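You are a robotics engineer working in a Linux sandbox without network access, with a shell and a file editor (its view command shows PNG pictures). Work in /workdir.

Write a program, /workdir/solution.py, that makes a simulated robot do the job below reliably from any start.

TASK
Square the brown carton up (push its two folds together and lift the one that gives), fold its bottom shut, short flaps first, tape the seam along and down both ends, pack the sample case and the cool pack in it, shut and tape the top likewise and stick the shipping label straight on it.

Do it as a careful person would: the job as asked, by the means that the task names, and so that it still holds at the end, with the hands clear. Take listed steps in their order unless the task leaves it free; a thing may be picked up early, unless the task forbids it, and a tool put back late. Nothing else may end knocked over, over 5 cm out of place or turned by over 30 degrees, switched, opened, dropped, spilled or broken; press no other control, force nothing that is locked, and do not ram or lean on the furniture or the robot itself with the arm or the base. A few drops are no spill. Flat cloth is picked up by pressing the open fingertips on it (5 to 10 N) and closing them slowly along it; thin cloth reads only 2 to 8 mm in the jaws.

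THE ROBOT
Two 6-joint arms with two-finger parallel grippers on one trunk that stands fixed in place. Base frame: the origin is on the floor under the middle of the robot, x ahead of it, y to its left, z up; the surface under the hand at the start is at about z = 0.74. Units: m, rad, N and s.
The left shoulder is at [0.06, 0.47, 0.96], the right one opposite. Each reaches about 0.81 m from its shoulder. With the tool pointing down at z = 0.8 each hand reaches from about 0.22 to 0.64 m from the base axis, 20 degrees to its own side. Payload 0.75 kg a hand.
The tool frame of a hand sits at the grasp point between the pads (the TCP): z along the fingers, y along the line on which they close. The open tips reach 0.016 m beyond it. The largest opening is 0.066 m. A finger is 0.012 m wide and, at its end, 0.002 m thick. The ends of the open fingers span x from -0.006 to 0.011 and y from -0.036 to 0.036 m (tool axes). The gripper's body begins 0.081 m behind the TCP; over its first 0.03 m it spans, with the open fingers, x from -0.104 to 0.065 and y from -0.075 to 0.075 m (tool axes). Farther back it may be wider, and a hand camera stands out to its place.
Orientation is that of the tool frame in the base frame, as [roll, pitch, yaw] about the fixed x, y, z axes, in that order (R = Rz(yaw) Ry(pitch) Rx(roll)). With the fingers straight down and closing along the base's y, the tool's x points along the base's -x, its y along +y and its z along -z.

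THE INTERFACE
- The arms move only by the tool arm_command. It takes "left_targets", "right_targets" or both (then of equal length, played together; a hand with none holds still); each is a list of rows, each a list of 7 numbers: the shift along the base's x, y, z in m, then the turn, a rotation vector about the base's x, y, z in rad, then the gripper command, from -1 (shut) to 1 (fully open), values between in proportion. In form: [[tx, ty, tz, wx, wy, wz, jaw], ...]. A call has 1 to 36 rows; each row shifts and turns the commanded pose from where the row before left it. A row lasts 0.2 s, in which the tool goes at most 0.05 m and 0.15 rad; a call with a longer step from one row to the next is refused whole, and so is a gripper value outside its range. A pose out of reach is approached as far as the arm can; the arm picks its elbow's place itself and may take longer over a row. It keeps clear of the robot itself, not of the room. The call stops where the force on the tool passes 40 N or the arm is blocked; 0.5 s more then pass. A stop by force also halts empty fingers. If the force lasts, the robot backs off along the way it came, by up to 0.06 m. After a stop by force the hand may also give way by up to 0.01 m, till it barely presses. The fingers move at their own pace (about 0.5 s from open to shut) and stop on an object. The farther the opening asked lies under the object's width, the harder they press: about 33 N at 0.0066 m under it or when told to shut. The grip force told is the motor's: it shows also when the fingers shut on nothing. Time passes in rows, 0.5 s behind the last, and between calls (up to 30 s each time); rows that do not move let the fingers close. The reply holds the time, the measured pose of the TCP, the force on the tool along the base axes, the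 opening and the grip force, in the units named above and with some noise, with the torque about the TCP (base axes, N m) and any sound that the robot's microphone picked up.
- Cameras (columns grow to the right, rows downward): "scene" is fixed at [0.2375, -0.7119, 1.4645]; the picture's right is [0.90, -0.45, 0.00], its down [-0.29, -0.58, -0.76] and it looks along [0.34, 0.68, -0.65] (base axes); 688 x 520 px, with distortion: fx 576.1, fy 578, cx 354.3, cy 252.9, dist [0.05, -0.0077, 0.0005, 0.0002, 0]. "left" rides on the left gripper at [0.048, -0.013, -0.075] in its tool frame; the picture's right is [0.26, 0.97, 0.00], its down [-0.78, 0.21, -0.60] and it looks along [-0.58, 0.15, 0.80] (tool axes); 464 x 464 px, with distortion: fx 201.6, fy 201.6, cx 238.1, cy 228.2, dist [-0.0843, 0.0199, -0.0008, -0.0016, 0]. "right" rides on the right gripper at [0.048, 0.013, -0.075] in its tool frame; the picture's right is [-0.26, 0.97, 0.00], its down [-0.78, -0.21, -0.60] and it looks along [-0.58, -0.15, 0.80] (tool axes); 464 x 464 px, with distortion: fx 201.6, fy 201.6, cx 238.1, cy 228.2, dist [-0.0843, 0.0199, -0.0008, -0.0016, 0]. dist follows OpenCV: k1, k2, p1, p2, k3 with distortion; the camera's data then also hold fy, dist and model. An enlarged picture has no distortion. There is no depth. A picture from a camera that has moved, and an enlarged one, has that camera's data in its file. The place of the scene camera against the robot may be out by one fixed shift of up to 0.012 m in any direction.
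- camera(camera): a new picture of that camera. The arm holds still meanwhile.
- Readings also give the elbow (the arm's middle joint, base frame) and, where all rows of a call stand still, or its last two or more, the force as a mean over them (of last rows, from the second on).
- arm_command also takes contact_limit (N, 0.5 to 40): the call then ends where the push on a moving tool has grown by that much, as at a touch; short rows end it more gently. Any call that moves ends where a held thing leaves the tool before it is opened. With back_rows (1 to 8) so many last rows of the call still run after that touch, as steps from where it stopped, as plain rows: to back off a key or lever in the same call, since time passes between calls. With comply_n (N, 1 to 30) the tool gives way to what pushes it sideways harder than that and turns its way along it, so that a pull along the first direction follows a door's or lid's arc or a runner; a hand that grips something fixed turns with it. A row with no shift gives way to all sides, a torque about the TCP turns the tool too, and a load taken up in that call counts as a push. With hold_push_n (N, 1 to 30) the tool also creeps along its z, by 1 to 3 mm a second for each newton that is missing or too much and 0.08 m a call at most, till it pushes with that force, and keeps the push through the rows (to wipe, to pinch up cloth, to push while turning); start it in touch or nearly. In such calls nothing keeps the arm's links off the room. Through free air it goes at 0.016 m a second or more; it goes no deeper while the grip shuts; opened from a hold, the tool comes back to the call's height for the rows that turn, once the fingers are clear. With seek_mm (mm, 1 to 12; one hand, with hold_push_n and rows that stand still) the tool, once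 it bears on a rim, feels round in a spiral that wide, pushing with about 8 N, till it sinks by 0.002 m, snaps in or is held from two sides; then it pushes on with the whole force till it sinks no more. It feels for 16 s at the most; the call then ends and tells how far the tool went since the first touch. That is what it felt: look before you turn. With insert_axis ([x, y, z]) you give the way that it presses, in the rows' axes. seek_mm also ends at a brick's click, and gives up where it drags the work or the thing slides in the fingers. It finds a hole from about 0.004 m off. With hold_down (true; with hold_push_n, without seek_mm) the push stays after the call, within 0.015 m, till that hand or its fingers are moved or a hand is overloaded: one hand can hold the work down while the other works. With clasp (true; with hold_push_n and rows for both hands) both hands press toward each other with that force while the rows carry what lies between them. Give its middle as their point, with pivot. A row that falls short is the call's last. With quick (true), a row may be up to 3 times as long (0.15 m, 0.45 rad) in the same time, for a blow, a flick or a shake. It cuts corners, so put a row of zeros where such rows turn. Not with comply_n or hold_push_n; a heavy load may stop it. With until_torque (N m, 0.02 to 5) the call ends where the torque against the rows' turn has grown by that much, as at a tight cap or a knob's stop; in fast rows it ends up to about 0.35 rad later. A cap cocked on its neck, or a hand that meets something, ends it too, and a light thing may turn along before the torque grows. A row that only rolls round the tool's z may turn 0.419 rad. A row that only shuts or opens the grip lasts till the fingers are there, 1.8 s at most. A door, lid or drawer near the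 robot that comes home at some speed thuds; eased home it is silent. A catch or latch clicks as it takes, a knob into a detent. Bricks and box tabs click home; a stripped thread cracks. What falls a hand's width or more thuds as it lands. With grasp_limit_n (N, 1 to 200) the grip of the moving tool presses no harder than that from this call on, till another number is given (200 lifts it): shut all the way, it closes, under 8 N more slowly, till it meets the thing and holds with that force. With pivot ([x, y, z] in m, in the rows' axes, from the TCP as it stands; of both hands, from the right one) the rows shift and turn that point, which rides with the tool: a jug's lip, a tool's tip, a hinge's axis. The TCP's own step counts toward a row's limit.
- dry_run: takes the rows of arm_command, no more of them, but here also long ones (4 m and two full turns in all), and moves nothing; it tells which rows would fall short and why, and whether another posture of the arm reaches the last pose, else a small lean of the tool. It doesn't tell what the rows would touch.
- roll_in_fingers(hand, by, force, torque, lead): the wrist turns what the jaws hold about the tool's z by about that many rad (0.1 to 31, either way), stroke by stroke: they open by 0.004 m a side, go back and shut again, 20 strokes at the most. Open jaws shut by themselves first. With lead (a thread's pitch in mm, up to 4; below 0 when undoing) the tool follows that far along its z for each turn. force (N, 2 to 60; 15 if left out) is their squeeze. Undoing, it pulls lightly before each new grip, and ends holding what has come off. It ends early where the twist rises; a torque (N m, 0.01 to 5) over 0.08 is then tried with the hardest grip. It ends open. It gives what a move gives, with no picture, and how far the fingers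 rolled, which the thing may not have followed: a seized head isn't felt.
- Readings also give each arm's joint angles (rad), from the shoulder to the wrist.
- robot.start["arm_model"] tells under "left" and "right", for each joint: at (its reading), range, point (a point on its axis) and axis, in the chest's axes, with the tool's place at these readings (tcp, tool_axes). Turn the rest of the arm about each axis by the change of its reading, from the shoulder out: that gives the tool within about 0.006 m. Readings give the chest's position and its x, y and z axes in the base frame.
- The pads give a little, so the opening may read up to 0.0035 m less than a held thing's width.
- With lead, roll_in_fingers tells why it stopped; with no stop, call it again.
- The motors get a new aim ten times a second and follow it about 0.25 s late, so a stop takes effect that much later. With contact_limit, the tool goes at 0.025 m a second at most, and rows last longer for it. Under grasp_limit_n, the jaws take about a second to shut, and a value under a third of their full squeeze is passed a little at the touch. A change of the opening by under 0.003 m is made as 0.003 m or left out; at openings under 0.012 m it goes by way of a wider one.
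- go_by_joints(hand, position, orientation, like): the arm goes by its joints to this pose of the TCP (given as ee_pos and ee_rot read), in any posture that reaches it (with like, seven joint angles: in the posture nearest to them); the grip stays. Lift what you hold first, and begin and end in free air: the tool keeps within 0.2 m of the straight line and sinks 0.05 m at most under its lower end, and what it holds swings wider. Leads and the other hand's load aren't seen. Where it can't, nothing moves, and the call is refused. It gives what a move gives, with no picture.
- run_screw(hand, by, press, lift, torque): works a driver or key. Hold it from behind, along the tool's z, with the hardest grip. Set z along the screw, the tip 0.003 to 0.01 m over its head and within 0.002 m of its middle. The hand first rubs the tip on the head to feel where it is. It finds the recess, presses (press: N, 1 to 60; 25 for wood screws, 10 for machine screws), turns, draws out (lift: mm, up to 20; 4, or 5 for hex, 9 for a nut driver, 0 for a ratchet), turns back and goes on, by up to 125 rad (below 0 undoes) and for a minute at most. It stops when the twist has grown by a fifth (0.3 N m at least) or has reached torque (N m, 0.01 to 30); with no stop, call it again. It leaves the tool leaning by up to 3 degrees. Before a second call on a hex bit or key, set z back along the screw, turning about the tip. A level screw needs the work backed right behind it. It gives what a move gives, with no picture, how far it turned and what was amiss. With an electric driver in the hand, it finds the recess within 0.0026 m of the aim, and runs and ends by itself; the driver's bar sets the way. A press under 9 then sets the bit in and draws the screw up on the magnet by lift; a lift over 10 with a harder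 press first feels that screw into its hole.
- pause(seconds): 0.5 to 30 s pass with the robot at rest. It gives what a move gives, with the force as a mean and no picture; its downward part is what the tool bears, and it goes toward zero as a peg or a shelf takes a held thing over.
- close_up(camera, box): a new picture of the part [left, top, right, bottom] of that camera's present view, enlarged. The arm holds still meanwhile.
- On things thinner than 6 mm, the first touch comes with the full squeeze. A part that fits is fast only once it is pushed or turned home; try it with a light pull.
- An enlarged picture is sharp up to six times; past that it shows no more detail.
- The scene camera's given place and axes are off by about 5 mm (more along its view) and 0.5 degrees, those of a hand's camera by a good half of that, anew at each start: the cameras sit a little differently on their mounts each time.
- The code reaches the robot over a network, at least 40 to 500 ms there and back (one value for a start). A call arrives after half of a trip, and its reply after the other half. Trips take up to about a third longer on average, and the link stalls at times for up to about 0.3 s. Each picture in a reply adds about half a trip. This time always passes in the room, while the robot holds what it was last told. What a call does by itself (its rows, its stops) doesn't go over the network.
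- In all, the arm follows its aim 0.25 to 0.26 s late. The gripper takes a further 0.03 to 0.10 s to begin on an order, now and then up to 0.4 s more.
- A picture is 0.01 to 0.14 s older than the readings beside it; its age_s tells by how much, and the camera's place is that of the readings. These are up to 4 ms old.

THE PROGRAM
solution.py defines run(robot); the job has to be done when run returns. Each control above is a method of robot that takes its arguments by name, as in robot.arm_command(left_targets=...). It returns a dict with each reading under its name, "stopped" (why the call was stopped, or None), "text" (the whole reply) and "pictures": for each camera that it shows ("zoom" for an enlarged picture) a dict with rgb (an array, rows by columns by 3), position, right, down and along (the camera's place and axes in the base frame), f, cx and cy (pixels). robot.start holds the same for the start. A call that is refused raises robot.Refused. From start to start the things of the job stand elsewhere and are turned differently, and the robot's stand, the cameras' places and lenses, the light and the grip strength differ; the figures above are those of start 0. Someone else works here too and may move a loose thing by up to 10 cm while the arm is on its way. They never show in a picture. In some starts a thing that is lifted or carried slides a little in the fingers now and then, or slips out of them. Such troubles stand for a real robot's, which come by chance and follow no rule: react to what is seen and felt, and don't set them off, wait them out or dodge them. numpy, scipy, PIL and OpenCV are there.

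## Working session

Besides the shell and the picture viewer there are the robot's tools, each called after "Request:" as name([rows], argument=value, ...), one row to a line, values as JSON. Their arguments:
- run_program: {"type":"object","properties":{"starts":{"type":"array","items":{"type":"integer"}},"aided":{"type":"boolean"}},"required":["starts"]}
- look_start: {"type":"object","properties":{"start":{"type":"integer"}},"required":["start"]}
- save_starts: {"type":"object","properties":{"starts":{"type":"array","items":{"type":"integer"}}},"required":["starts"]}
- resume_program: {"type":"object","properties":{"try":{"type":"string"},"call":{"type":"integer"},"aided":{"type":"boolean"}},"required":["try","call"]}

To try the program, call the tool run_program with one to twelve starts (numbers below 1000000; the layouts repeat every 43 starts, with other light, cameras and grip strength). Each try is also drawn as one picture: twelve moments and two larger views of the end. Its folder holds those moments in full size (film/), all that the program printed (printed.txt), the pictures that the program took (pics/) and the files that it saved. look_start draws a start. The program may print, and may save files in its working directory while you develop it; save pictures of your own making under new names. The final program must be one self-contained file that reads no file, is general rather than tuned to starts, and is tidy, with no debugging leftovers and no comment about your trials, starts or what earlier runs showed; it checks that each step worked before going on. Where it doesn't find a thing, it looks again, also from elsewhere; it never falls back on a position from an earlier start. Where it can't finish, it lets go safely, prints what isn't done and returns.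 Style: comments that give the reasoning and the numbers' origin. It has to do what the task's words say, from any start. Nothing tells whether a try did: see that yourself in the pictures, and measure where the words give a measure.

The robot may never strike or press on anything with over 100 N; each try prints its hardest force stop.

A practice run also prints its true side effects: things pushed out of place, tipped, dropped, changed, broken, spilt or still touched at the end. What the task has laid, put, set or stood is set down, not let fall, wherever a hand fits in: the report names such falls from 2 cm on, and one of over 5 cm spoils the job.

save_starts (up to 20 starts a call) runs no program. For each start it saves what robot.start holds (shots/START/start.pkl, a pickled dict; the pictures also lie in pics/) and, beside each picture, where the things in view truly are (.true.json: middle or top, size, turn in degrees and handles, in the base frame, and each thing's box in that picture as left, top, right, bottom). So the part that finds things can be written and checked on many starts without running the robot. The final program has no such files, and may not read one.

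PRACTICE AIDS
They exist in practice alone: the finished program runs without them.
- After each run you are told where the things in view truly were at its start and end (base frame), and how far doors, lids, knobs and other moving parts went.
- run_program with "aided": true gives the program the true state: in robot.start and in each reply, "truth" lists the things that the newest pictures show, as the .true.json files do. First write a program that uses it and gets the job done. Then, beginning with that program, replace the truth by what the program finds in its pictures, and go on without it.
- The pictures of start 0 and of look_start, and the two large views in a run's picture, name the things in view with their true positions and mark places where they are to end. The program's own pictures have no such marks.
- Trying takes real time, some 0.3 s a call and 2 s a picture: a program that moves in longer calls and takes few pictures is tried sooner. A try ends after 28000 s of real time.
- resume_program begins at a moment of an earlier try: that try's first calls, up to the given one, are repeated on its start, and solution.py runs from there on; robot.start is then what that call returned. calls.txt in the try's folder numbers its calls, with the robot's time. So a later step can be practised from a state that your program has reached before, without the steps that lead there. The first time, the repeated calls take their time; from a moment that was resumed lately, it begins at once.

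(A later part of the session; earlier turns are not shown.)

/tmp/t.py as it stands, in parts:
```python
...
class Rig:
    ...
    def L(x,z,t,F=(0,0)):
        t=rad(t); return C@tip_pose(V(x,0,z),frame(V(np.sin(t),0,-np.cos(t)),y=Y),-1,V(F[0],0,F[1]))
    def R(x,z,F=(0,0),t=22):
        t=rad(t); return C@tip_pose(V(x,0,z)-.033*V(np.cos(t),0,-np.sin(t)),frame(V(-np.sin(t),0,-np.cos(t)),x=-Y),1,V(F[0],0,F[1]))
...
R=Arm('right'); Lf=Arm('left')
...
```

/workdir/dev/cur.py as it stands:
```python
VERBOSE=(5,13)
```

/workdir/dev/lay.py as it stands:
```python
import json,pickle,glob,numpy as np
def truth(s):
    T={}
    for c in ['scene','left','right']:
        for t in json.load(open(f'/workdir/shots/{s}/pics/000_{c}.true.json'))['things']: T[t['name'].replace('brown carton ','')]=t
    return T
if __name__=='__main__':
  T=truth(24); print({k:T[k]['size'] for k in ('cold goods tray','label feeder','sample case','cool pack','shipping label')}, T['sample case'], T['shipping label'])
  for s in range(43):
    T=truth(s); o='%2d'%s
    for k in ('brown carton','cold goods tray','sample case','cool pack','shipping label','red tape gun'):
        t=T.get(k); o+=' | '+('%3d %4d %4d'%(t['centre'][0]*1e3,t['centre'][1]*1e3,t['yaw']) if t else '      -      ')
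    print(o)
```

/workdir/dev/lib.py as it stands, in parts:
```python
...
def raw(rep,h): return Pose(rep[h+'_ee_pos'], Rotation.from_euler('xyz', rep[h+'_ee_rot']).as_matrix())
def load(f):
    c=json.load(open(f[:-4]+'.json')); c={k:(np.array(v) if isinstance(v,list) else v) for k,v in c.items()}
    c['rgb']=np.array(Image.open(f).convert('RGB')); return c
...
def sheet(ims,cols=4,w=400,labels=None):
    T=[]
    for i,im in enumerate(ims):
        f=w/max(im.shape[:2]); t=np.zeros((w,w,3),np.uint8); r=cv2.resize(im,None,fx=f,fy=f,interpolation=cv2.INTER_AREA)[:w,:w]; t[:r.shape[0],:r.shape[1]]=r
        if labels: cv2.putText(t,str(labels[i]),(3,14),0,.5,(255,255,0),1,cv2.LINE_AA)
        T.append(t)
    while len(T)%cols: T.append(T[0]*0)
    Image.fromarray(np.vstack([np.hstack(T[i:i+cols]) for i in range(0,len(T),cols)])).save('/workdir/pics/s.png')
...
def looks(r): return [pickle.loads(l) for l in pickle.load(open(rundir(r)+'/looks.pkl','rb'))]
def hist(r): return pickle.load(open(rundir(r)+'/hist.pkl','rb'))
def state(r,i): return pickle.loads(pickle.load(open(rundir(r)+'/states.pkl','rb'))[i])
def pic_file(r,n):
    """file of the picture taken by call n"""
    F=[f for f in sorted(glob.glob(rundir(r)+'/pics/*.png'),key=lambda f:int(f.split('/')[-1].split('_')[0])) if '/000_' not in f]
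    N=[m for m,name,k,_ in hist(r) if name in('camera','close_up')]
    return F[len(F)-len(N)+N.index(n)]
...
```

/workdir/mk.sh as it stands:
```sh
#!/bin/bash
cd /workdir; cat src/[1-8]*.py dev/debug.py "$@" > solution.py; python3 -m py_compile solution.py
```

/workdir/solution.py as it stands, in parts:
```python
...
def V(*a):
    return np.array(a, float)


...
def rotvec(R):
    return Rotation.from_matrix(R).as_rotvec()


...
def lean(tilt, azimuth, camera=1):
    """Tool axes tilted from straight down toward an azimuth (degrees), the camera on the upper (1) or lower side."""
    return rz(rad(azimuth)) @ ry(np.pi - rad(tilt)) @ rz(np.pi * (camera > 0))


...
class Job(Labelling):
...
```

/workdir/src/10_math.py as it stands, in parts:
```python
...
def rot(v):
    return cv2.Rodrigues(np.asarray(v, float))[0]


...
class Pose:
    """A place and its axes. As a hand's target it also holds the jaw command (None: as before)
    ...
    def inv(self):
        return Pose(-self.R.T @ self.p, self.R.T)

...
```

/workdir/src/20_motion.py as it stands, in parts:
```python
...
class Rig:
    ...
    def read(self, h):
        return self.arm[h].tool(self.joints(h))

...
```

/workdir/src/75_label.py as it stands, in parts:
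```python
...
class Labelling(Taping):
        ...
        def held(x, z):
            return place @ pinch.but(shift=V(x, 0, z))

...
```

```bash
cd /workdir && echo "VERBOSE=()" > dev/cur.py; ./mk.sh dev/cur.py; cat dev/dry.py; cat dev/p1.py; cat dev/ed.py; cat dev/w.py
```

```text
"""planning check without physics: python3 dev/dry.py [layouts]"""
exec(open('/workdir/dev/lib.py').read())
import traceback,os
KNOWN={4:{'brown carton':dict(centre=[.477,-.159],yaw=-106),'red tape gun':dict(centre=[.538,-.477],yaw=-17)},10:{'brown carton':dict(centre=[.45,-.08],yaw=-100)},13:{'red tape gun':dict(centre=[.439,-.53],yaw=-22)},17:{'red tape gun':dict(centre=[.491,-.506],yaw=-14)}}
try: KNOWN.update(pickle.load(open('/workdir/dev/known.pkl','rb')))
except FileNotFoundError: pass
class Robot:
    class Refused(Exception): pass
    def __init__(s,st): s.start=st
class Dry(Job):
    def __init__(s,n):
        super().__init__(Robot(shot(n))); T={**truth(n),**KNOWN.get(n,{})}; c=T['brown carton']; s.notes=[]; s.calls=0; s.flips=0
        T.setdefault('red tape gun',dict(centre=[c['centre'][0]+.04,c['centre'][1]-.372],yaw=0))
        for th,k in ((s.carton,'brown carton'),(s.gun,'red tape gun'),(s.label,'shipping label'),(s.case,'sample case'),(s.pack,'cool pack')):
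            th.x[:3]=*T[k]['centre'][:2],rad(T[k]['yaw']+90*(th is s.label)); th.seen=True
    def call(s,name,**k): s.calls+=1; s.flips+=name=='go_by_joints'; return dict(stopped=None,text='')
    def joints(s,h): return s.arm[h].q if s.arm[h].q is not None else super().joints(h)
    def read(s,h): return s.arm[h].tool(s.arm[h].q)
    def width(s,h): return .022 if getattr(s,'last',None) is s.gun else .051
    def heard(s,x): return True
    def twist(s,h): return -1. if s.goal(h).push[0]<0 else 1.
    def check_grip(s,*a): pass
    def view(s,name): s.calls+=1; return s
    def measure(s,*a,**k): return True
    def measure_held(s,*a,**k): return True
    def taped(s,*a,**k): return True
    def survey(s):
        s.rest(*HANDS); s.furnish()
    def travel(s,h,pose,q=None):
        if q is not None and getattr(s,'rated',.25)<.1 and sys._getframe(1).f_code.co_name!='approach': s.notes.append('(%d)'%(100*s.rated))
        super().travel(h,pose,q)
    def rate(s,*a):
        r=super().rate(*a); s.rated=r[0]; return r
    def swing(s,h,qs,jaw):
        a=s.arm[h]
        if a.held and a.held[0] is s.gun:
            t=max(abs(np.cross(a.tool(q).R@a.load[1],Z)@a.tool(q).R[:,1]) for q in qs)
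            if t>.032: s.notes.append('TQ%d'%(1e3*t))
        return super().swing(h,qs,jaw)
    def drag(s,spot,x): s.notes.append('drag%s%d'%((1e3*(spot.p-s.carton.spot.p)[:2]).round(),deg(spot.yaw-s.carton.spot.yaw))); super().drag(spot,x)
    def move(s,ways,**k):
        super().move(ways,**k); g=s.gap_to_partner('left',[s.cloud('left',s.arm['left'].q,s.goal('left').jaw)])[0]
        s.near=min(getattr(s,'near',1),g)
    def feel(s,poses,*a): s.move(poses); return {h:0. for h in poses}
    def approach(s,thing,origin,cameras=CAMERAS,**o):
        s.last=thing
        try: c=super().approach(thing,origin,cameras,**o)
        except Trouble:
            s.notes.append('!'+' '.join('%.2f'%max(s.rate(h,[origin()@p for p in w],[thing])[0] for w in o[h].values()) for h in o)); raise
        m=[100*s.rate(h,[origin()@p for p in o[h][k]],[thing])[0] for h,k in c.items()]
        if min(m)<7.5: s.notes.append('/'.join('%d'%x for x in m))
        return c
def dry(n):
    b=Dry(n); t0=time.time()
    for what,step,*a in b.steps()[:int(os.environ.get('N',99))]:
        k=len(b.notes)
        try: b.near=1; step(*a); b.notes+=['arms%d'%(1e3*b.near)]*int(b.near<.012); b.notes+=['<'+what[:8]+'>']*(len(b.notes)>k)
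        except Trouble as e: b.notes.append('TROUBLE %s: %s'%(what,e)); break
    return '%d: '%n+' '.join(b.notes) if b.notes else ''
if __name__=='__main__':
    from multiprocessing import Pool
    with Pool(2) as P:
        for l in P.imap(dry,[int(a) for a in sys.argv[1:]] or range(43)): l and print(l,flush=True)
def explain(b,h,way,skip=()):
    m,q=Job.rate(b,h,way,skip); arm=b.arm[h]; print('rate %.2f'%m)
    for p in way:
        q=arm.solve(p,q); P,r=b.cloud(h,q,-1 if p.jaw is None else p.jaw,False); names=['table','trunk','back','tray'][:len(b.fixtures)]; boxes=list(b.fixtures)
        for t in b.things:
            for x in t.bounds(): boxes.append(x); names.append(t.name)
        g=[]
        for K,half in boxes:
            d=np.abs((P-K.p)@K.R)-half; d=np.linalg.norm(np.maximum(d,0),axis=1)+np.minimum(d.max(1),0)-r; g.append((d.min(),d.argmin()))
        print(np.round(p.p,3),np.round(q,2),[(names[k],int(1e3*g[k][0]),int(g[k][1])) for k in np.argsort([x[0] for x in g])[:2]])
def upto(n,i):
    b=Dry(n)
    for what,step,*a in b.steps()[:i]: step(*a)
    return b
def run(robot):
    b=Job(robot); out=[]
    def probe(h,P):
        c=b.arm[h].command; mid=Pose(V(P.p[0]+.05,P.p[1],1.0),P.R)
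        rows=[]
        for a,d in ((c,mid),(mid,P)): rows.append([*map(float,d.p-a.p),*map(float,rotvec(d.R@a.R.T)),-1.])
        r=robot.dry_run(**{h+'_targets':rows}); return r['text']
    for y in (-.06,-.2):
        for x in (.1,.14,.17,.19,.21,.23):
            out.append((y,x,probe('right',Pose(V(x,y,.70),lean(0,90)))))
    for z in (.78,.82,.86,.9,1.0):
        out.append(('h',z,probe('right',Pose(V(.02,-.06,z),lean(70,150)))))
    pickle.dump(out,open('probe.pkl','wb'))
def sub(f,a,b):
    import glob; f=glob.glob('/workdir/src/%s*'%f)[0] if '/' not in f else '/workdir/'+f
    s=open(f).read(); assert s.count(a)==1,(f,a[:60],s.count(a)); open(f,'w').write(s.replace(a,b))
def between(f,a,b,new):
    """replace from the start of a up to the start of b"""
    import glob; f=glob.glob('/workdir/src/%s*'%f)[0] if '/' not in f else '/workdir/'+f
    s=open(f).read(); assert s.count(a)==1,(f,a[:60],s.count(a)); i=s.index(a); j=s.index(b,i+1) if b else len(s); open(f,'w').write(s[:i]+new+s[j:])
"""w.py RUN first last hand : width, grip force, pose per call"""
exec(open('/workdir/dev/lib.py').read())
r,a,b,h=sys.argv[1],int(sys.argv[2]),int(sys.argv[3]),sys.argv[4]
for n,name,k,rep in hist(r):
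    if a<=n<=b and name!='camera':
        rows=k.get(h+'_targets'); T=raw(rep,h)
        print(n,name[:5],'t%.0f'%rep['t'],len(rows) if rows else '-','j%.2f'%rows[-1][6] if rows else '',k.get('grasp_limit_n',''),np.round(T.p*1e3).astype(int),'w%.1f g%.0f'%(1e3*rep[h+'_grip_width'],rep[h+'_gripper_force']),np.round(rep[h+'_contact_force']).astype(int),(rep['stopped'] or '')[:30])
```

View /workdir/start0/pics/000_scene.png

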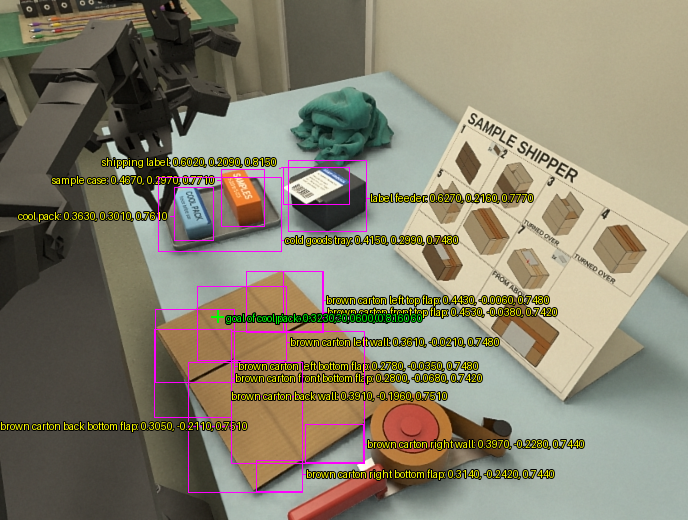

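```bash
cd /workdir && ls runs/082_start1010 runs/082_start1010/film | head -40; grep -h "meet\|short by" runs/082_start1010/log.txt | cut -c1-260 | head
```

```text
runs/082_start1010:
calls.txt
film
film.png
hist.pkl
log.txt
looks.pkl
pics
printed.txt
solution.py
states.pkl

runs/082_start1010/film:
00_0s.png
01_62s.png
02_120s.png
03_173s.png
04_268s.png
05_363s.png
06_437s.png
07_531s.png
08_630s.png
09_645s.png
10_696s.png
11_709s.png
  STOP 101 right hand out of reach, approached as far as the arm can: row 2 (row 2: the arm would meet the robot's body; short by 0.02 m and 0.0 rad)
Could not turn it bottom up: right hand out of reach, approached as far as the arm can: row 2 (row 2: the arm would meet the robot's body; short by 0.02 m and 0.0 rad).
```

```bash
cd /workdir && for s in 1052 1002; do awk '/^== 5 /,/^== 6 /' runs/082_start$s/log.txt | grep -n "held\|WALL\|est" | awk '/held/{c++} c>=4 && c<=5' | cut -c1-120 | head -22; echo; done
```

```text
48:  [219] held 0.80/91 d[0 0 0] [0 0 0] est[71 -7 11] s5 true[71 -5 13] s5 T0.03 w21
49:  [220] mv est[54 -7 10] s6 true[54 -5 13] s6 T-0.05 w21 rip
50:  [221] mv est[14 -6 11] s6 true[14 -6 13] s6 T-0.04 w21 rip
51:  [222] mv est[-21 -6 11] s6 true[-21 -6 13] s6 T-0.04 w21 rip
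57:  [229] mv est[-57 -5 11] s6 true[-55 -6 12] s6 T-0.02 w21 rip
58:  [230] mv est[-85 -3 11] s5 true[-84 -4 13] s6 T0.02 w21 rip
59:  [231] mv est[-102 -4 16] s3 true[-100 -3 18] s3 T0.13 w21 
60:  [232] mv est[-132 -1 9] s54 true[-136 1 9] s54 T0.29 w21 
61:  [233] held 0.64/69 d[-6 0 3] [1 3 0] est[-128 11 6] s54 true[-136 -2 9] s54 T0.29 w21
62:  [234] mv est[-131 -1 -16] s55 true[-139 -11 -11] s55 T0.26 w21 
63:  [235] mv est[-128 -4 -18] s55 true[-135 -14 -13] s55 T0.28 w21 
64:  [236] mv est[-130 4 -8] s55 true[-138 -7 -4] s55 T0.27 w21 
65:  [237] mv est[-115 2 -4] s56 true[-124 -8 -2] s56 T0.32 w21 
66:  [238] mv est[-111 1 -3] s58 true[-120 -9 1] s58 T0.52 w21 
67:  [239] mv est[-109 1 0] s60 true[-121 -9 -1] s58 T0.52 w21 
68:  [240] mv est[-105 -1 4] s62 true[-121 -10 -1] s59 T0.61 w21 
69:  [241] mv est[-97 -1 17] s66 true[-115 -16 7] s62 T0.53 w21 
70:  [242] mv est[-86 -3 26] s69 true[-104 -18 15] s65 T0.35 w21 
71:  [243] mv est[-82 -5 34] s72 true[-100 -20 22] s67 T0.32 w21 
72:  [244] mv est[-79 -5 43] s75 true[-97 -21 30] s71 T0.33 w21 
73:  [245] mv est[-77 -5 51] s77 true[-94 -21 38] s73 T0.33 w21 
74:  [246] mv est[-73 -6 61] s80 true[-89 -21 48] s76 T0.33 w21 

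52:  [238] held 0.75/88 d[-1 0 -1] [0 1 2] est[70 -5 9] s5 true[70 -5 13] s5 T0.01 w22
53:  [239] mv est[56 -5 8] s6 true[57 -5 13] s7 T-0.10 w22 
54:  [240] mv est[17 -6 8] s6 true[18 -5 13] s7 T-0.05 w22 rip
55:  [241] mv est[-18 -7 8] s7 true[-16 -8 13] s7 T-0.08 w22 rip
61:  [248] mv est[-55 -6 8] s6 true[-56 -7 13] s6 T-0.06 w22 rip
62:  [249] mv est[-82 -6 7] s6 true[-81 -7 13] s7 T-0.05 w22 rip
63:  [250] mv est[-101 0 18] s3 true[-99 -1 23] s4 T0.13 w22 
64:  [251] mv est[-132 0 13] s54 true[-136 0 18] s55 T0.33 w22 
65:  [252] held 0.89/66 d[-5 1 2] [0 3 0] est[-128 11 11] s54 true[-136 1 18] s55 T0.33 w22
66:  [253] mv est[-128 -1 -9] s55 true[-137 -10 -2] s56 T0.27 w22 
67:  [254] mv est[-130 0 -14] s55 true[-140 -10 -8] s55 T0.31 w22 
68:  [255] mv est[-114 -2 -13] s56 true[-122 -12 -6] s56 T0.34 w22 
69:  [256] mv est[-111 -4 -10] s57 true[-120 -13 -4] s57 T0.44 w22 
70:  [257] mv est[-102 -6 5] s61 true[-113 -16 9] s60 T0.31 w22 
71:  [258] mv est[-99 -2 13] s64 true[-111 -14 16] s63 T0.31 w22 
72:  [259] mv est[-95 -5 17] s66 true[-108 -14 19] s65 T0.30 w22 
73:  [260] mv est[-91 -6 25] s69 true[-103 -15 27] s68 T0.30 w22 
74:  [261] mv est[-88 -5 33] s71 true[-99 -16 34] s71 T0.38 w22 
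75:  [262] mv est[-81 -4 43] s74 true[-92 -15 43] s74 T0.36 w22 
76:  [263] mv est[-76 -6 52] s77 true[-88 -16 53] s77 T0.30 w22 
77:  [264] mv est[-73 -6 60] s80 true[-85 -17 60] s79 T0.34 w22 
78:  [265] mv est[-71 -6 70] s83 true[-83 -18 70] s82 T0.30 w22 
```

```bash
cd /workdir && cat dev/lib.py | head -60
```

```text
import pickle,sys,glob,json,time
from PIL import Image
for f in sorted(glob.glob('/workdir/src/[1-8]*.py')): exec(open(f).read())
np.set_printoptions(precision=2, suppress=True, linewidth=200)
sys.path.insert(0,'/workdir/dev')
from lay import truth
def states(run):
    S=pickle.load(open(f'/workdir/runs/{run}/states.pkl','rb')); return {k:pickle.loads(v) for k,v in S.items()}
def P_(v): return Pose(*v[1:])
def raw(rep,h): return Pose(rep[h+'_ee_pos'], Rotation.from_euler('xyz', rep[h+'_ee_rot']).as_matrix())
def load(f):
    c=json.load(open(f[:-4]+'.json')); c={k:(np.array(v) if isinstance(v,list) else v) for k,v in c.items()}
    c['rgb']=np.array(Image.open(f).convert('RGB')); return c
def shot(s): return pickle.load(open(f'/workdir/shots/{s}/start.pkl','rb'))
ST=shot(0)
TOLD={h:raw(ST,h).inv()@given_pose(ST['pictures'][h]) for h in HANDS}
def optics_of(st):
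    arms={h:Arm(h) for h in HANDS}
    for h,a in arms.items(): a.q=np.delete(st[h+'_joint angles'],2); a.goal=raw(st,h).but(jaw=1)
    O=Optics(arms,{h:raw(st,h).inv()@given_pose(st['pictures'][h]) for h in HANDS})
    for n,p in st['pictures'].items(): View(O,n,p)
    return O
def run_views(run,O=None):
    """all pictures of a run: (call number, View, reply before)"""
    S=states(run); H=pickle.load(open(f'/workdir/runs/{run}/hist.pkl','rb')); n0=max(S)-len(H)
    if O is None: O=optics_of({**S[0]['reply'],'pictures':{n:load(f'/workdir/runs/{run}/pics/000_{n}.png') for n in ('scene','left','right')}})
    F=[f for f in sorted(glob.glob(f'/workdir/runs/{run}/pics/*.png')) if '/000_' not in f]; out=[]
    for i,(name,k,r) in enumerate(H):
        if name in('camera','close_up'):
            f=F.pop(0); st=S[n0+i]
            for h in HANDS: O.eye[h].arm.q=np.delete(st['reply'][h+'_joint angles'],2)
            w=View(O,k['camera'],load(f)); w.n=n0+i+1; w.T=S[n0+i+1]['T']; w.file=f; w.reply=st['reply']; out.append(w)
    return O,out
def overlay(view,solids,k=1,crop=False,reach=3):
    im=cv2.resize((view.rgb*175).clip(0,255).astype(np.uint8),None,fx=k,fy=k)
    col,w,uv,out=view.outline(solids)
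    for c in set(col):
        m=col==c; off,j=view.edges(c,uv[m],out[m],reach)
        for p,o,jj in zip(uv[m],off,j):
            cv2.circle(im,tuple((((p+.5)*k-.5)*8).astype(int).tolist()),9,(0,255,0) if abs(o)<2.5 else (255,0,255) if jj else (80,80,255),-1,cv2.LINE_AA,3)
    if crop and len(uv):
        c=(uv.min(0)+uv.max(0))/2*k; h=(uv.max(0)-uv.min(0)).max()*k*.6+8; im=cv2.getRectSubPix(im,(int(2*h),int(2*h)),tuple(map(float,c)))
    return im
def sheet(ims,cols=4,w=400,labels=None):
    T=[]
    for i,im in enumerate(ims):
        f=w/max(im.shape[:2]); t=np.zeros((w,w,3),np.uint8); r=cv2.resize(im,None,fx=f,fy=f,interpolation=cv2.INTER_AREA)[:w,:w]; t[:r.shape[0],:r.shape[1]]=r
        if labels: cv2.putText(t,str(labels[i]),(3,14),0,.5,(255,255,0),1,cv2.LINE_AA)
        T.append(t)
    while len(T)%cols: T.append(T[0]*0)
    Image.fromarray(np.vstack([np.hstack(T[i:i+cols]) for i in range(0,len(T),cols)])).save('/workdir/pics/s.png')
PAL=dict(dim=(70,70,70),black=(0,0,0),card=(190,140,70),roll=(255,255,0),orange=(255,100,0),red=(200,0,0),blue=(0,100,255),white=(255,255,255))
def classes(view):
    im=np.full(view.rgb.shape,160,np.uint8)
    for k,c in PAL.items(): im[view.masks[k]>0]=c
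    return im
def calibrated(s,pin=True):
    O,W=run_views(f'069_start{s}'); t=W[-1].T['brown carton']; g=V(*t['centre'][:2],rad(t['yaw']),rad(2))
    for h in HANDS:
        o=np.median([Fit(lambda v:fingers(w.carrier@Pose(v,np.eye(3)),.066),ZERO,[.003]*3,[w],(12,8,5,3,3),True).x for w in W if w.eye.name==h],0); O.eye[h].mount=O.eye[h].told.but(shift=-o)
```

```bash
cd /workdir && sed -n '60,100p' dev/lib.py; cat > /tmp/a.py <<'E'
exec(open('/workdir/dev/lib.py').read())
ims=[np.array(Image.open(pic_file('082_start1052',n)).convert('RGB')) for n in (219,233)]+[np.array(Image.open(pic_file('082_start1002',n)).convert('RGB')) for n in (252,)]
sheet(ims,3,464)
E
python3 /tmp/a.py
```

```text
        o=np.median([Fit(lambda v:fingers(w.carrier@Pose(v,np.eye(3)),.066),ZERO,[.003]*3,[w],(12,8,5,3,3),True).x for w in W if w.eye.name==h],0); O.eye[h].mount=O.eye[h].told.but(shift=-o)
    O.learn(Fit(tube,g,[1e-3,1e-3,.005,1e-4],W[:1]+W[3:],(30,30,20,12,8,5,3,3)))
    for w in W: w.place()
    return O,W
def crop(w,p,half,im=None):
    uv,d=w.project(np.asarray(p)[None]); h=half*w.f[0]/d[0]
    return cv2.resize(cv2.getRectSubPix((w.rgb*175).clip(0,255).astype(np.uint8) if im is None else im,(int(2*h),int(2*h)),tuple(map(float,uv[0]))),(400,400),interpolation=cv2.INTER_CUBIC)
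import types
def register():
    m=sys.modules.setdefault('sol',types.ModuleType('sol'))
    for k,v in list(globals().items()):
        if isinstance(v,type): setattr(m,k,v)
register()
def rundir(r): return glob.glob('/workdir/runs/'+r+'*')[0]
def looks(r): return [pickle.loads(l) for l in pickle.load(open(rundir(r)+'/looks.pkl','rb'))]
def hist(r): return pickle.load(open(rundir(r)+'/hist.pkl','rb'))
def state(r,i): return pickle.loads(pickle.load(open(rundir(r)+'/states.pkl','rb'))[i])
def pic_file(r,n):
    """file of the picture taken by call n"""
    F=[f for f in sorted(glob.glob(rundir(r)+'/pics/*.png'),key=lambda f:int(f.split('/')[-1].split('_')[0])) if '/000_' not in f]
    N=[m for m,name,k,_ in hist(r) if name in('camera','close_up')]
    return F[len(F)-len(N)+N.index(n)]
def look_views(r,l):
    O=l['optics']; W=[]
    for name,n,q in l['pictures']:
        if q is not None: O.eye[name].arm.q=q
        W.append(View(O,name,load(pic_file(r,n))))
    return W
```

View /workdir/pics/s.png

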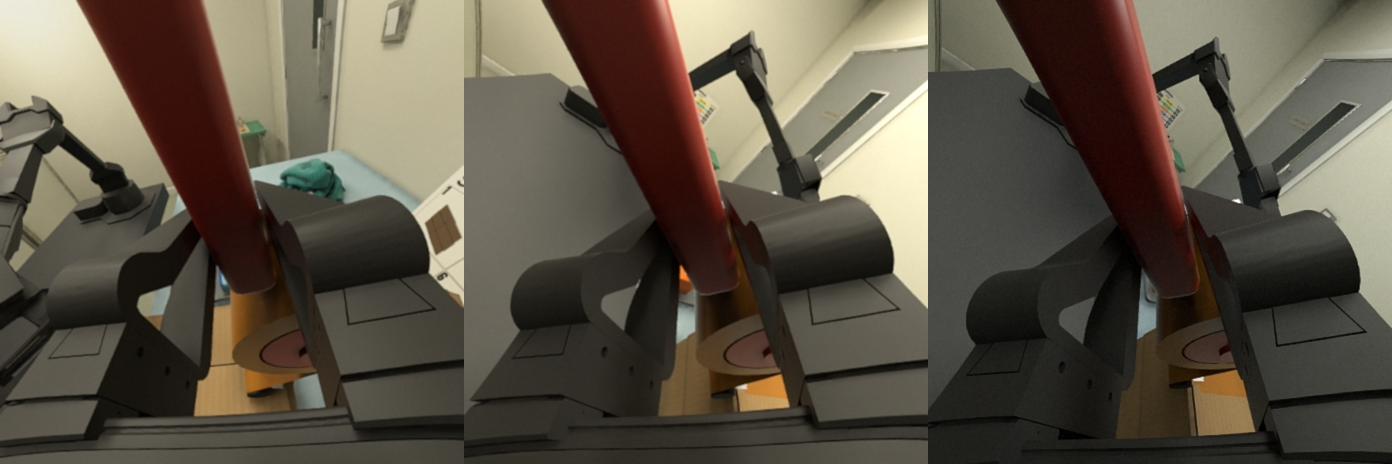

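```bash
cd /workdir && for d in runs/082_start1052 runs/082_start1010 runs/082_start1024 runs/082_start1002; do echo $d; grep "held.*est\|WALL" $d/log.txt | cut -c3-100 | sed 's/held //' | head -14; done
```

```text
runs/082_start1052
[184] 0.69/73 d[-5 -1 1] [0 2 0] est[189 -354 -62] s59 true[185 -356 -61] s59 T0.27 w22
[196] 0.94/101 d[1 -1 0] [1 0 0] est[142 -2 -58] s-10 true[143 -3 -57] s-10 T0.00 w22
[209] WALL 5.3 tw16 sh[-1 0 1]
[211] 0.90/99 d[-7 0 0] [1 2 -1] est[125 8 12] s-4 true[126 8 13] s-4 T0.10 w21
[219] 0.80/91 d[0 0 0] [0 0 0] est[71 -7 11] s5 true[71 -5 13] s5 T0.03 w21
[233] 0.64/69 d[-6 0 3] [1 3 0] est[-128 11 6] s54 true[-136 -2 9] s54 T0.29 w21
[251] WALL 0.4 tw-30 sh[-12 2 -5]
[283] 0.66/79 d[-2 0 -3] [0 -14 4] est[126 -49 -44] s-15 true[138 -67 -34] s-13 T0.02 w20
[296] WALL 4.5 tw14 sh[-1 0 -5]
[298] 0.78/87 d[5 0 -3] [1 -1 -5] est[139 -9 18] s-0 true[140 -6 20] s-0 T0.03 w19
[305] 0.80/94 d[0 0 0] [0 0 1] est[66 -6 12] s4 true[67 0 13] s4 T0.01 w19
[319] 0.70/69 d[-1 0 0] [0 0 0] est[-134 -1 6] s54 true[-137 4 8] s54 T0.28 w19
[329] WALL 5.2 tw-12 sh[-2 2 0]
[337] 0.92/61 d[-2 0 -1] [-1 4 6] est[172 -354 -79] s53 true[167 -350 -78] s53 T0.29 w21
runs/082_start1010
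[289] 0.89/71 d[-5 0 10] [1 0 0] est[171 -507 -62] s59 true[166 -506 -61] s58 T0.31 w22
[302] 0.95/91 d[0 -1 0] [0 0 0] est[140 -1 -59] s-11 true[142 0 -56] s-11 T0.01 w22
[314] WALL 4.9 tw12 sh[0 0 5]
[316] 0.92/97 d[-4 -1 1] [0 1 -2] est[125 3 11] s-4 true[127 3 14] s-4 T0.14 w22
[323] 0.83/95 d[0 0 0] [0 0 1] est[65 -4 9] s3 true[66 -3 13] s3 T0.10 w22
[337] 0.88/56 d[-3 0 1] [0 3 1] est[-132 12 4] s53 true[-137 -2 10] s53 T0.28 w22
[351] WALL 5.0 tw-15 sh[-3 0 0]
[359] 0.88/64 d[-5 0 1] [0 5 0] est[165 -501 -72] s57 true[156 -505 -67] s57 T0.31 w22
runs/082_start1024
[278] 0.97/85 d[-4 0 -1] [0 1 0] est[185 -322 -64] s59 true[180 -323 -64] s58 T0.23 w22
[292] 0.92/84 d[-1 -1 1] [0 0 0] est[141 2 -60] s-10 true[143 -1 -57] s-10 T0.04 w22
[304] WALL 5.0 tw10 sh[0 -1 2]
[306] 0.85/71 d[-2 0 -1] [-1 5 -1] est[121 14 16] s-4 true[122 7 18] s-5 T0.12 w22
[314] 0.63/67 d[-1 0 1] [0 0 1] est[67 -6 9] s4 true[68 -10 13] s3 T0.11 w22
[328] 0.89/62 d[1 0 0] [0 0 0] est[-132 -3 6] s54 true[-137 -6 7] s53 T0.24 w22
[339] WALL 5.0 tw-12 sh[0 -1 -1]
runs/082_start1002
[201] 0.85/71 d[-5 0 2] [1 2 0] est[189 -514 -64] s57 true[184 -510 -62] s57 T0.30 w22
[213] 0.93/100 d[0 -1 0] [0 0 0] est[141 -2 -59] s-10 true[138 -1 -58] s-10 T0.04 w22
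[228] WALL 5.2 tw20 sh[0 0 4]
[230] 0.83/88 d[-9 -1 2] [0 3 -1] est[124 12 5] s-4 true[122 11 9] s-4 T0.11 w22
[238] 0.75/88 d[-1 0 -1] [0 1 2] est[70 -5 9] s5 true[70 -5 13] s5 T0.01 w22
[252] 0.89/66 d[-5 1 2] [0 3 0] est[-128 11 11] s54 true[-136 1 18] s55 T0.33 w22
[269] WALL 0.4 tw-30 sh[-12 3 -1]
[301] 0.33/24 d[-6 1 -1] [1 2 3] est[140 -2 -60] s-10 true[136 60 -54] s-11 T-0.00 w22
[315] WALL 5.0 tw16 sh[1 1 2]
[317] 0.31/25 d[-1 0 -1] [0 2 -8] est[120 -2 15] s-5 true[140 45 7] s1 T0.06 w22
[343] 0.08/2 d[1 0 1] [0 0 -7] est[142 -1 -60] s-10 true[134 81 -53] s-11 T0.00 w22
[356] WALL 5.2 tw16 sh[2 -1 -1]
[358] 0.25/15 d[-1 0 -1] [0 -1 -7] est[120 -1 21] s-5 true[130 59 10] s-1 T0.10 w21
[385] 0.36/29 d[0 0 1] [0 3 1] est[142 0 -58] s-10 true[135 42 -69] s-11 T-0.00 w20
```

```bash
cd /workdir && python3 dev/w.py 082_start1024 339 350 right | cut -c1-110; grep -h "left the tool" runs/08[0-2]*/log.txt | cut -c1-150 | head; python3 - <<'E'
exec(open('/workdir/dev/lib.py').read())
for n,name,k,r in hist('082_start1024'):
    if r.get('stopped') and 'left the' in r['stopped']: print(n,r['stopped'],[l for l in r['text'].split('\n') if 'heard' in l])
E
```

```text
339 arm_c t508 4 j-1.00  [ 115 -104  985] w22.0 g33 [-7  1  1] 
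340 arm_c t510 5 j-1.00  [ 150 -107 1010] w22.4 g33 [-4  1 -9] 
341 arm_c t511 2 j-1.00  [ 166 -107 1020] w22.4 g33 [-6  2 -7] 
342 arm_c t512 5 j-1.00  [ 162 -108 1038] w22.2 g33 [ 1  1 -9] 
343 arm_c t515 12 j-1.00  [ 173 -108 1169] w22.0 g33 [ 2  1 -7] 
344 arm_c t518 -   [ 173 -109 1170] w22.0 g33 [ 2  1 -6] 
345 arm_c t521 -   [ 173 -108 1171] w22.0 g33 [ 1  1 -6] 
346 arm_c t526 21 j-1.00  [ 413 -420 1026] w0.0 g24 [ 0  0 -1] stopped in row 18 (right hand)
348 arm_c t527 1 j1.00 200 [ 412 -420 1024] w66.0 g0 [1 0 1] 
349 arm_c t529 6 j1.00  [ 421 -468 1041] w66.0 g0 [-4  3 -1] 
350 arm_c t533 15 j1.00  [ 313 -362 1032] w66.0 g0 [4 2 0] 
  STOP 186 stopped in row 5 (right hand): the held thing left the tool; the commanded pose is now the measured one
Could not fold the bottom's short flaps: stopped in row 5 (right hand): the held thing left the tool; the commanded pose is now the measured one.
  STOP 346 stopped in row 18 (right hand): the held thing left the tool; the commanded pose is now the measured one
Could not put the tape gun back: stopped in row 18 (right hand): the held thing left the tool; the commanded pose is now the measured one.
  STOP 483 stopped in row 3 (right hand): the held thing left the tool; the commanded pose is now the measured one
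Could not pack the cool pack: stopped in row 3 (right hand): the held thing left the tool; the commanded pose is now the measured one.
346 stopped in row 18 (right hand): the held thing left the tool; the commanded pose is now the measured one ['heard: thud']
```

```bash
cd /workdir && python3 - <<'E'
exec(open('/workdir/dev/lib.py').read())
H=hist('082_start1024'); S=state('082_start1024',6); arm=S['arm']['right']
for n,name,k,r in H:
    if n==346:
        T=raw(H[344][3],'right'); 
        for i,row in enumerate(k['right_targets']):
            T=Pose(T.p+row[:3],rot(row[3:6])@T.R); G=T@arm.held[1].inv()
            if i%2: print(i+1,T.p,'handle->nose',G.R[:,0],'hub normal',G.R[:,2],'pitch torque %.2f'%(3*np.cross(T.R@arm.load[1],-Z)@T.R[:,1]))
        print(r['text'][-400:])
E
python3 dev/w.py 082_start1052 478 484 right | cut -c1-110;python3 dev/w.py 082_start1052 478 484 left | cut -c1-110
```

```text
2 [ 0.21 -0.1   1.15] handle->nose [ 0.64 -0.06 -0.77] hub normal [ 0.02 -1.    0.09] pitch torque 0.06
4 [ 0.25 -0.11  1.14] handle->nose [ 0.71 -0.08 -0.7 ] hub normal [ 0.04 -0.99  0.15] pitch torque 0.06
6 [ 0.3  -0.13  1.12] handle->nose [ 0.77 -0.08 -0.64] hub normal [ 0.06 -0.98  0.2 ] pitch torque 0.07
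8 [ 0.33 -0.16  1.1 ] handle->nose [ 0.81 -0.08 -0.59] hub normal [ 0.09 -0.96  0.25] pitch torque 0.08
10 [ 0.37 -0.2   1.08] handle->nose [ 0.83 -0.07 -0.55] hub normal [ 0.12 -0.95  0.29] pitch torque 0.09
12 [ 0.4  -0.25  1.06] handle->nose [ 0.84 -0.04 -0.54] hub normal [ 0.16 -0.94  0.32] pitch torque 0.09
14 [ 0.41 -0.3   1.04] handle->nose [ 0.84 -0.01 -0.54] hub normal [ 0.2  -0.93  0.32] pitch torque 0.10
16 [ 0.42 -0.37  1.03] handle->nose [ 0.84  0.04 -0.54] hub normal [ 0.24 -0.92  0.3 ] pitch torque 0.09
18 [ 0.42 -0.43  1.01] handle->nose [ 0.83  0.09 -0.56] hub normal [ 0.27 -0.93  0.26] pitch torque 0.08
20 [ 0.41 -0.46  0.98] handle->nose [ 0.81  0.11 -0.57] hub normal [ 0.29 -0.93  0.22] pitch torque 0.08
.325, 0.0, 1.731, 1.019, 1.88, -0.077]
right_elbow: [0.204, -0.519, 1.225]
right joints allow a turn about the tool's z of: [3.142, -2.967]
chest position: [-0.0001, -0.0001, 0.9603]
chest axes: [[1.0, 0.0, 0.0], [0.0, 1.0, 0.0], [0.0, 0.0, 1.0]]
heard: thud
stops so far: 2, the hardest at 42 N
stopped in row 18 (right hand): the held thing left the tool; the commanded pose is now the measured one
478 arm_c t810 2 j1.00  [ 274 -113  769] w65.9 g0 [0 1 2] 
479 arm_c t811 1 j1.00  [ 274 -113  768] w65.9 g0 [1 1 2] 
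480 arm_c t812 1 j1.00  [ 273 -114  768] w65.9 g0 [-2 -2  1] 
481 arm_c t813 1 j1.00  [ 276 -109  772] w65.9 g0 [-2 -2 -1] 
482 arm_c t814 1 j-1.00 20 [ 276 -108  772] w51.7 g20 [ 0  0 -1] 
483 arm_c t817 3 j-1.00  [ 276 -107  812] w28.8 g0 [ 0  0 -3] stopped in row 3 (right hand):
478 arm_c t810 -   [ 307  174 1038] w65.7 g0 [ 2 -4  0] 
479 arm_c t811 -   [ 307  174 1038] w65.7 g0 [ 2 -3  0] 
480 arm_c t812 -   [ 307  174 1038] w65.7 g0 [ 3 -2  0] 
481 arm_c t813 -   [ 307  174 1038] w65.7 g0 [ 2 -3  0] 
482 arm_c t814 -  20 [ 307  174 1038] w65.7 g0 [ 3 -1  0] 
483 arm_c t817 -   [ 307  174 1038] w65.7 g0 [ 2 -1  0] stopped in row 3 (right hand):
```

```bash
cd /workdir && python3 - <<'E'
exec(open('/workdir/dev/lib.py').read())
H=hist('082_start1024')
N=[n for n,name,k,r in H if name=='camera' and n>346 and k['camera']=='scene']
print(N[:3]); L=looks('082_start1024'); print(L[-1]['T']['red tape gun'])
sheet([np.array(Image.open(pic_file('082_start1024',N[2])).convert('RGB')),np.array(Image.open('runs/082_start1024/pics/000_scene.png').convert('RGB'))],2,600)
E
cat runs/082_start1024/printed.txt | tail -5
```

```text
[347, 351, 360]
{'name': 'red tape gun', 'centre': [0.715, -0.284, 0.804], 'size': [0.307, 0.125, 0.058], 'yaw': -153.0, 'tilt': 90, 'foot_top_z': [0.737, 0.87], 'handles': [[0.798, -0.242, 0.824]]}
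```

View /workdir/pics/s.png

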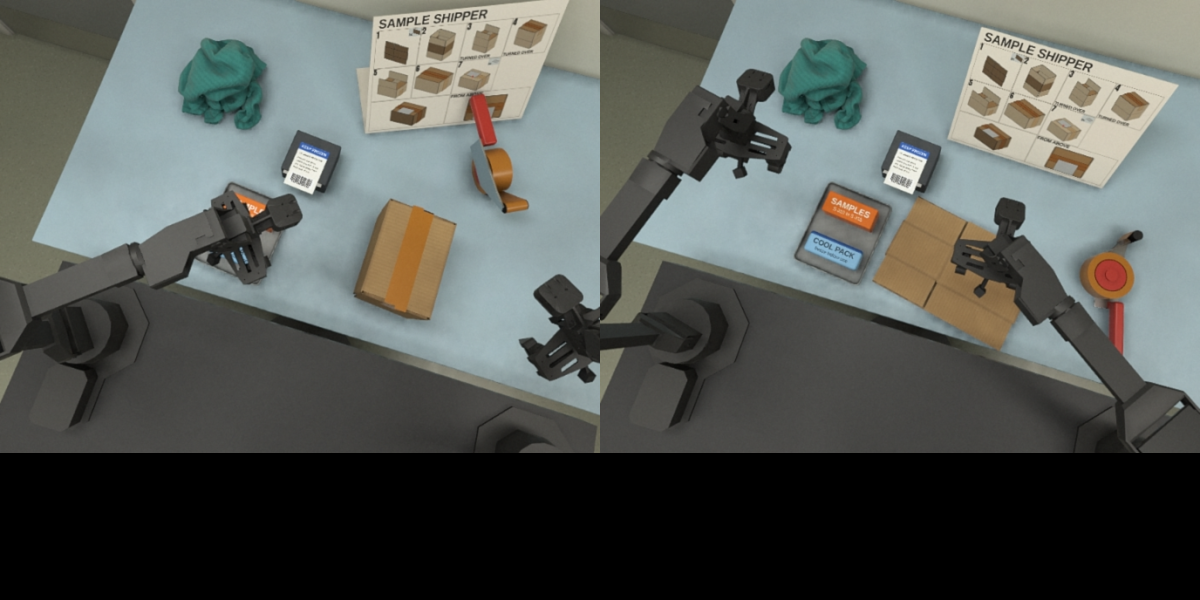

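```bash
cd /workdir && cat > dev/p2.py <<'E'
def run(robot):
    b=Job(robot); out=[]
    def probe(h,A,P):
        c=b.arm[h].command; rows=[]
        for a,d in ((c,A),(A,P)): rows.append([*map(float,d.p-a.p),*map(float,rotvec(d.R@a.R.T)),-1.])
        t=robot.dry_run(**{h+'_targets':rows})['text']
        m=re.findall(r'row (\d): ([^;]*); short by ([\d.]+) m',t)
        return [(r,w[-12:],round(P.p[0]+float(s),3) if r=='2' else s) for r,w,s in m] or t[:80]
    for y in (-.3,-.38,-.47,-.56):
        for z in (.77,.81,.85,.9,.95):
            R=lean(0,90)
            print(y,z,probe('right',Pose(V(.33,y,z),R),Pose(V(.08,y,z),R)))
    R=lean(55,90,-1)
    for y in (-.25,-.31,-.37):
        for z in (.8,.84,.9):
            print('side',y,z,probe('right',Pose(V(.38,y,z),R),Pose(V(.1,y,z),R)))
E
cat src/[1-8]*.py dev/p2.py > solution.py
```

```text
(no output)
```

Request:
run_program(starts=[24], aided=true)

```text
start 24: the program ran to its end; ended at 2 s after 29 calls; force stops 0; side effects: none; picture: runs/083_start24/film.png
truly, at the start (base frame, m): brown carton middle [0.367, -0.028, 0.742], turned -90.0 degrees; sample case middle [0.414, 0.22, 0.771], turned -90.0 degrees; brown carton inside top [0.322, -0.028, 0.816], turned -90.0 degrees; cool pack middle [0.31, 0.22, 0.761], turned -90.0 degrees; shipping label middle [0.536, 0.19, 0.815], turned -90.0 degrees; brown carton left wall middle [0.367, 0.005, 0.748], turned to 2.0 degrees (shut 90.0, open 0.0); brown carton left bottom flap middle [0.283, 0.005, 0.748], turned to 0.0 degrees (shut 90.0, open 0.0); brown carton front bottom flap middle [0.279, -0.028, 0.742], turned to 0.0 degrees (shut 90.0, open 0.0); brown carton back wall middle [0.367, -0.173, 0.751], turned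 to 178.0 degrees (shut 90.0, open 0.0); brown carton left top flap middle [0.451, 0.005, 0.748], turned to 0.0 degrees (shut 90.0, open 0.0); brown carton back bottom flap middle [0.279, -0.173, 0.751], turned to 0.0 degrees (shut 90.0, open 0.0); brown carton front top flap middle [0.455, -0.028, 0.742], turned to 0.0 degrees (shut 90.0, open 0.0); brown carton back top flap middle [0.455, -0.173, 0.751], turned to 0.0 degrees (shut 90.0, open 0.0); cold goods tray middle [0.362, 0.22, 0.748], turned -90.0 degrees; label feeder middle [0.562, 0.19, 0.777], turned -90.0 degrees; red tape gun middle [0.407, -0.4, 0.769], turned 0.0 degrees
truly, at the end (base frame, m): brown carton middle [0.367, -0.028, 0.742], turned -90.0 degrees; sample case middle [0.414, 0.22, 0.771], turned -90.0 degrees; brown carton inside top [0.322, -0.028, 0.816], turned -90.0 degrees; cool pack middle [0.31, 0.22, 0.761], turned -90.0 degrees; shipping label middle [0.536, 0.19, 0.815], turned -90.0 degrees; brown carton left wall middle [0.367, 0.005, 0.748], turned to 2.0 degrees (shut 90.0, open 0.0); brown carton left bottom flap middle [0.283, 0.005, 0.748], turned to 0.0 degrees (shut 90.0, open 0.0); brown carton front bottom flap middle [0.279, -0.028, 0.742], turned to 0.0 degrees (shut 90.0, open 0.0); brown carton back wall middle [0.367, -0.173, 0.751], turned to 178.0 degrees (shut 90.0, open 0.0); brown carton left top flap middle [0.451, 0.005, 0.748], turned to 0.0 degrees (shut 90.0, open 0.0); brown carton back bottom flap middle [0.279, -0.173, 0.751], turned to 0.0 degrees (shut 90.0, open 0.0); brown carton front top flap middle [0.455, -0.028, 0.742], turned to 0.0 degrees (shut 90.0, open 0.0); brown carton back top flap middle [0.455, -0.173, 0.751], turned to 0.0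 degrees (shut 90.0, open 0.0); cold goods tray middle [0.362, 0.22, 0.748], turned -90.0 degrees; label feeder middle [0.562, 0.19, 0.777], turned -90.0 degrees; red tape gun middle [0.407, -0.4, 0.769], turned 0.0 degrees
truly, parts that move: brown carton left wall turns from 90 (shut) to 0 (open) degrees: 2 at the start, 2 to 2 on the way, 2 at the end; brown carton left bottom flap turns from 90 (shut) to 0 (open) degrees: 0 at the start, 0 to 0 on the way, 0 at the end; brown carton front bottom flap turns from 90 (shut) to 0 (open) degrees: 0 at the start, 0 to 0 on the way, 0 at the end; brown carton back wall turns from 90 (shut) to 0 (open) degrees: 178 at the start, 178 to 178 on the way, 178 at the end; brown carton left top flap turns from 90 (shut) to 0 (open) degrees: 0 at the start, 0 to 0 on the way, 0 at the end; brown carton back bottom flap turns from 90 (shut) to 0 (open) degrees: 0 at the start, 0 to 0 on the way, 0 at the end; brown carton front top flap turns from 90 (shut) to 0 (open) degrees: 0 at the start, 0 to 0 on the way, 0 at the end; brown carton back top flap turns from 90 (shut) to 0 (open) degrees: 0 at the start, 0 to 0 on the way, 0 at the end
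-0.3 0.77 [('2', "robot's body", np.float64(0.239))]
-0.3 0.81 [('2', "robot's body", np.float64(0.224))]
-0.3 0.85 every row is in reach
-0.3 0.9 every row is in reach
-0.3 0.95 every row is in reach
-0.38 0.77 [('2', "robot's body", np.float64(0.239))]
-0.38 0.81 [('2', "robot's body", np.float64(0.224))]
-0.38 0.85 [('2', "robot's body", np.float64(0.192))]
-0.38 0.9 [('2', "robot's body", np.float64(0.128))]
-0.38 0.95 every row is in reach
-0.47 0.77 [('2', "robot's body", np.float64(0.247))]
-0.47 0.81 [('2', "robot's body", np.float64(0.237))]
-0.47 0.85 [('2', "robot's body", np.float64(0.218))]
-0.47 0.9 [('2', "robot's body", np.float64(0.191))]
-0.47 0.95 [('2', "robot's body", np.float64(0.152))]
-0.56 0.77 [('2', "robot's body", np.float64(0.237))]
-0.56 0.81 [('2', "robot's body", np.float64(0.224))]
-0.56 0.85 [('2', "robot's body", np.float64(0.198))]
-0.56 0.9 [('2', "robot's body", np.float64(0.165))]
-0.56 0.95 every row is in reach
side -0.25 0.8 [('2', "robot's body", np.float64(0.239))]
side -0.25 0.84 [('2', "robot's body", np.float64(0.154))]
side -0.25 0.9 every row is in reach
side -0.31 0.8 [('2', "robot's body", np.float64(0.239))]
side -0.31 0.84 [('2', "robot's body", np.float64(0.21))]
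side -0.31 0.9 [('2', "robot's body", np.float64(0.151))]
side -0.37 0.8 [('2', "robot's body", np.float64(0.243))]
side -0.37 0.84 [('2', "robot's body", np.float64(0.239))]
side -0.37 0.9 [('2', "robot's body", np.float64(0.19))]
```

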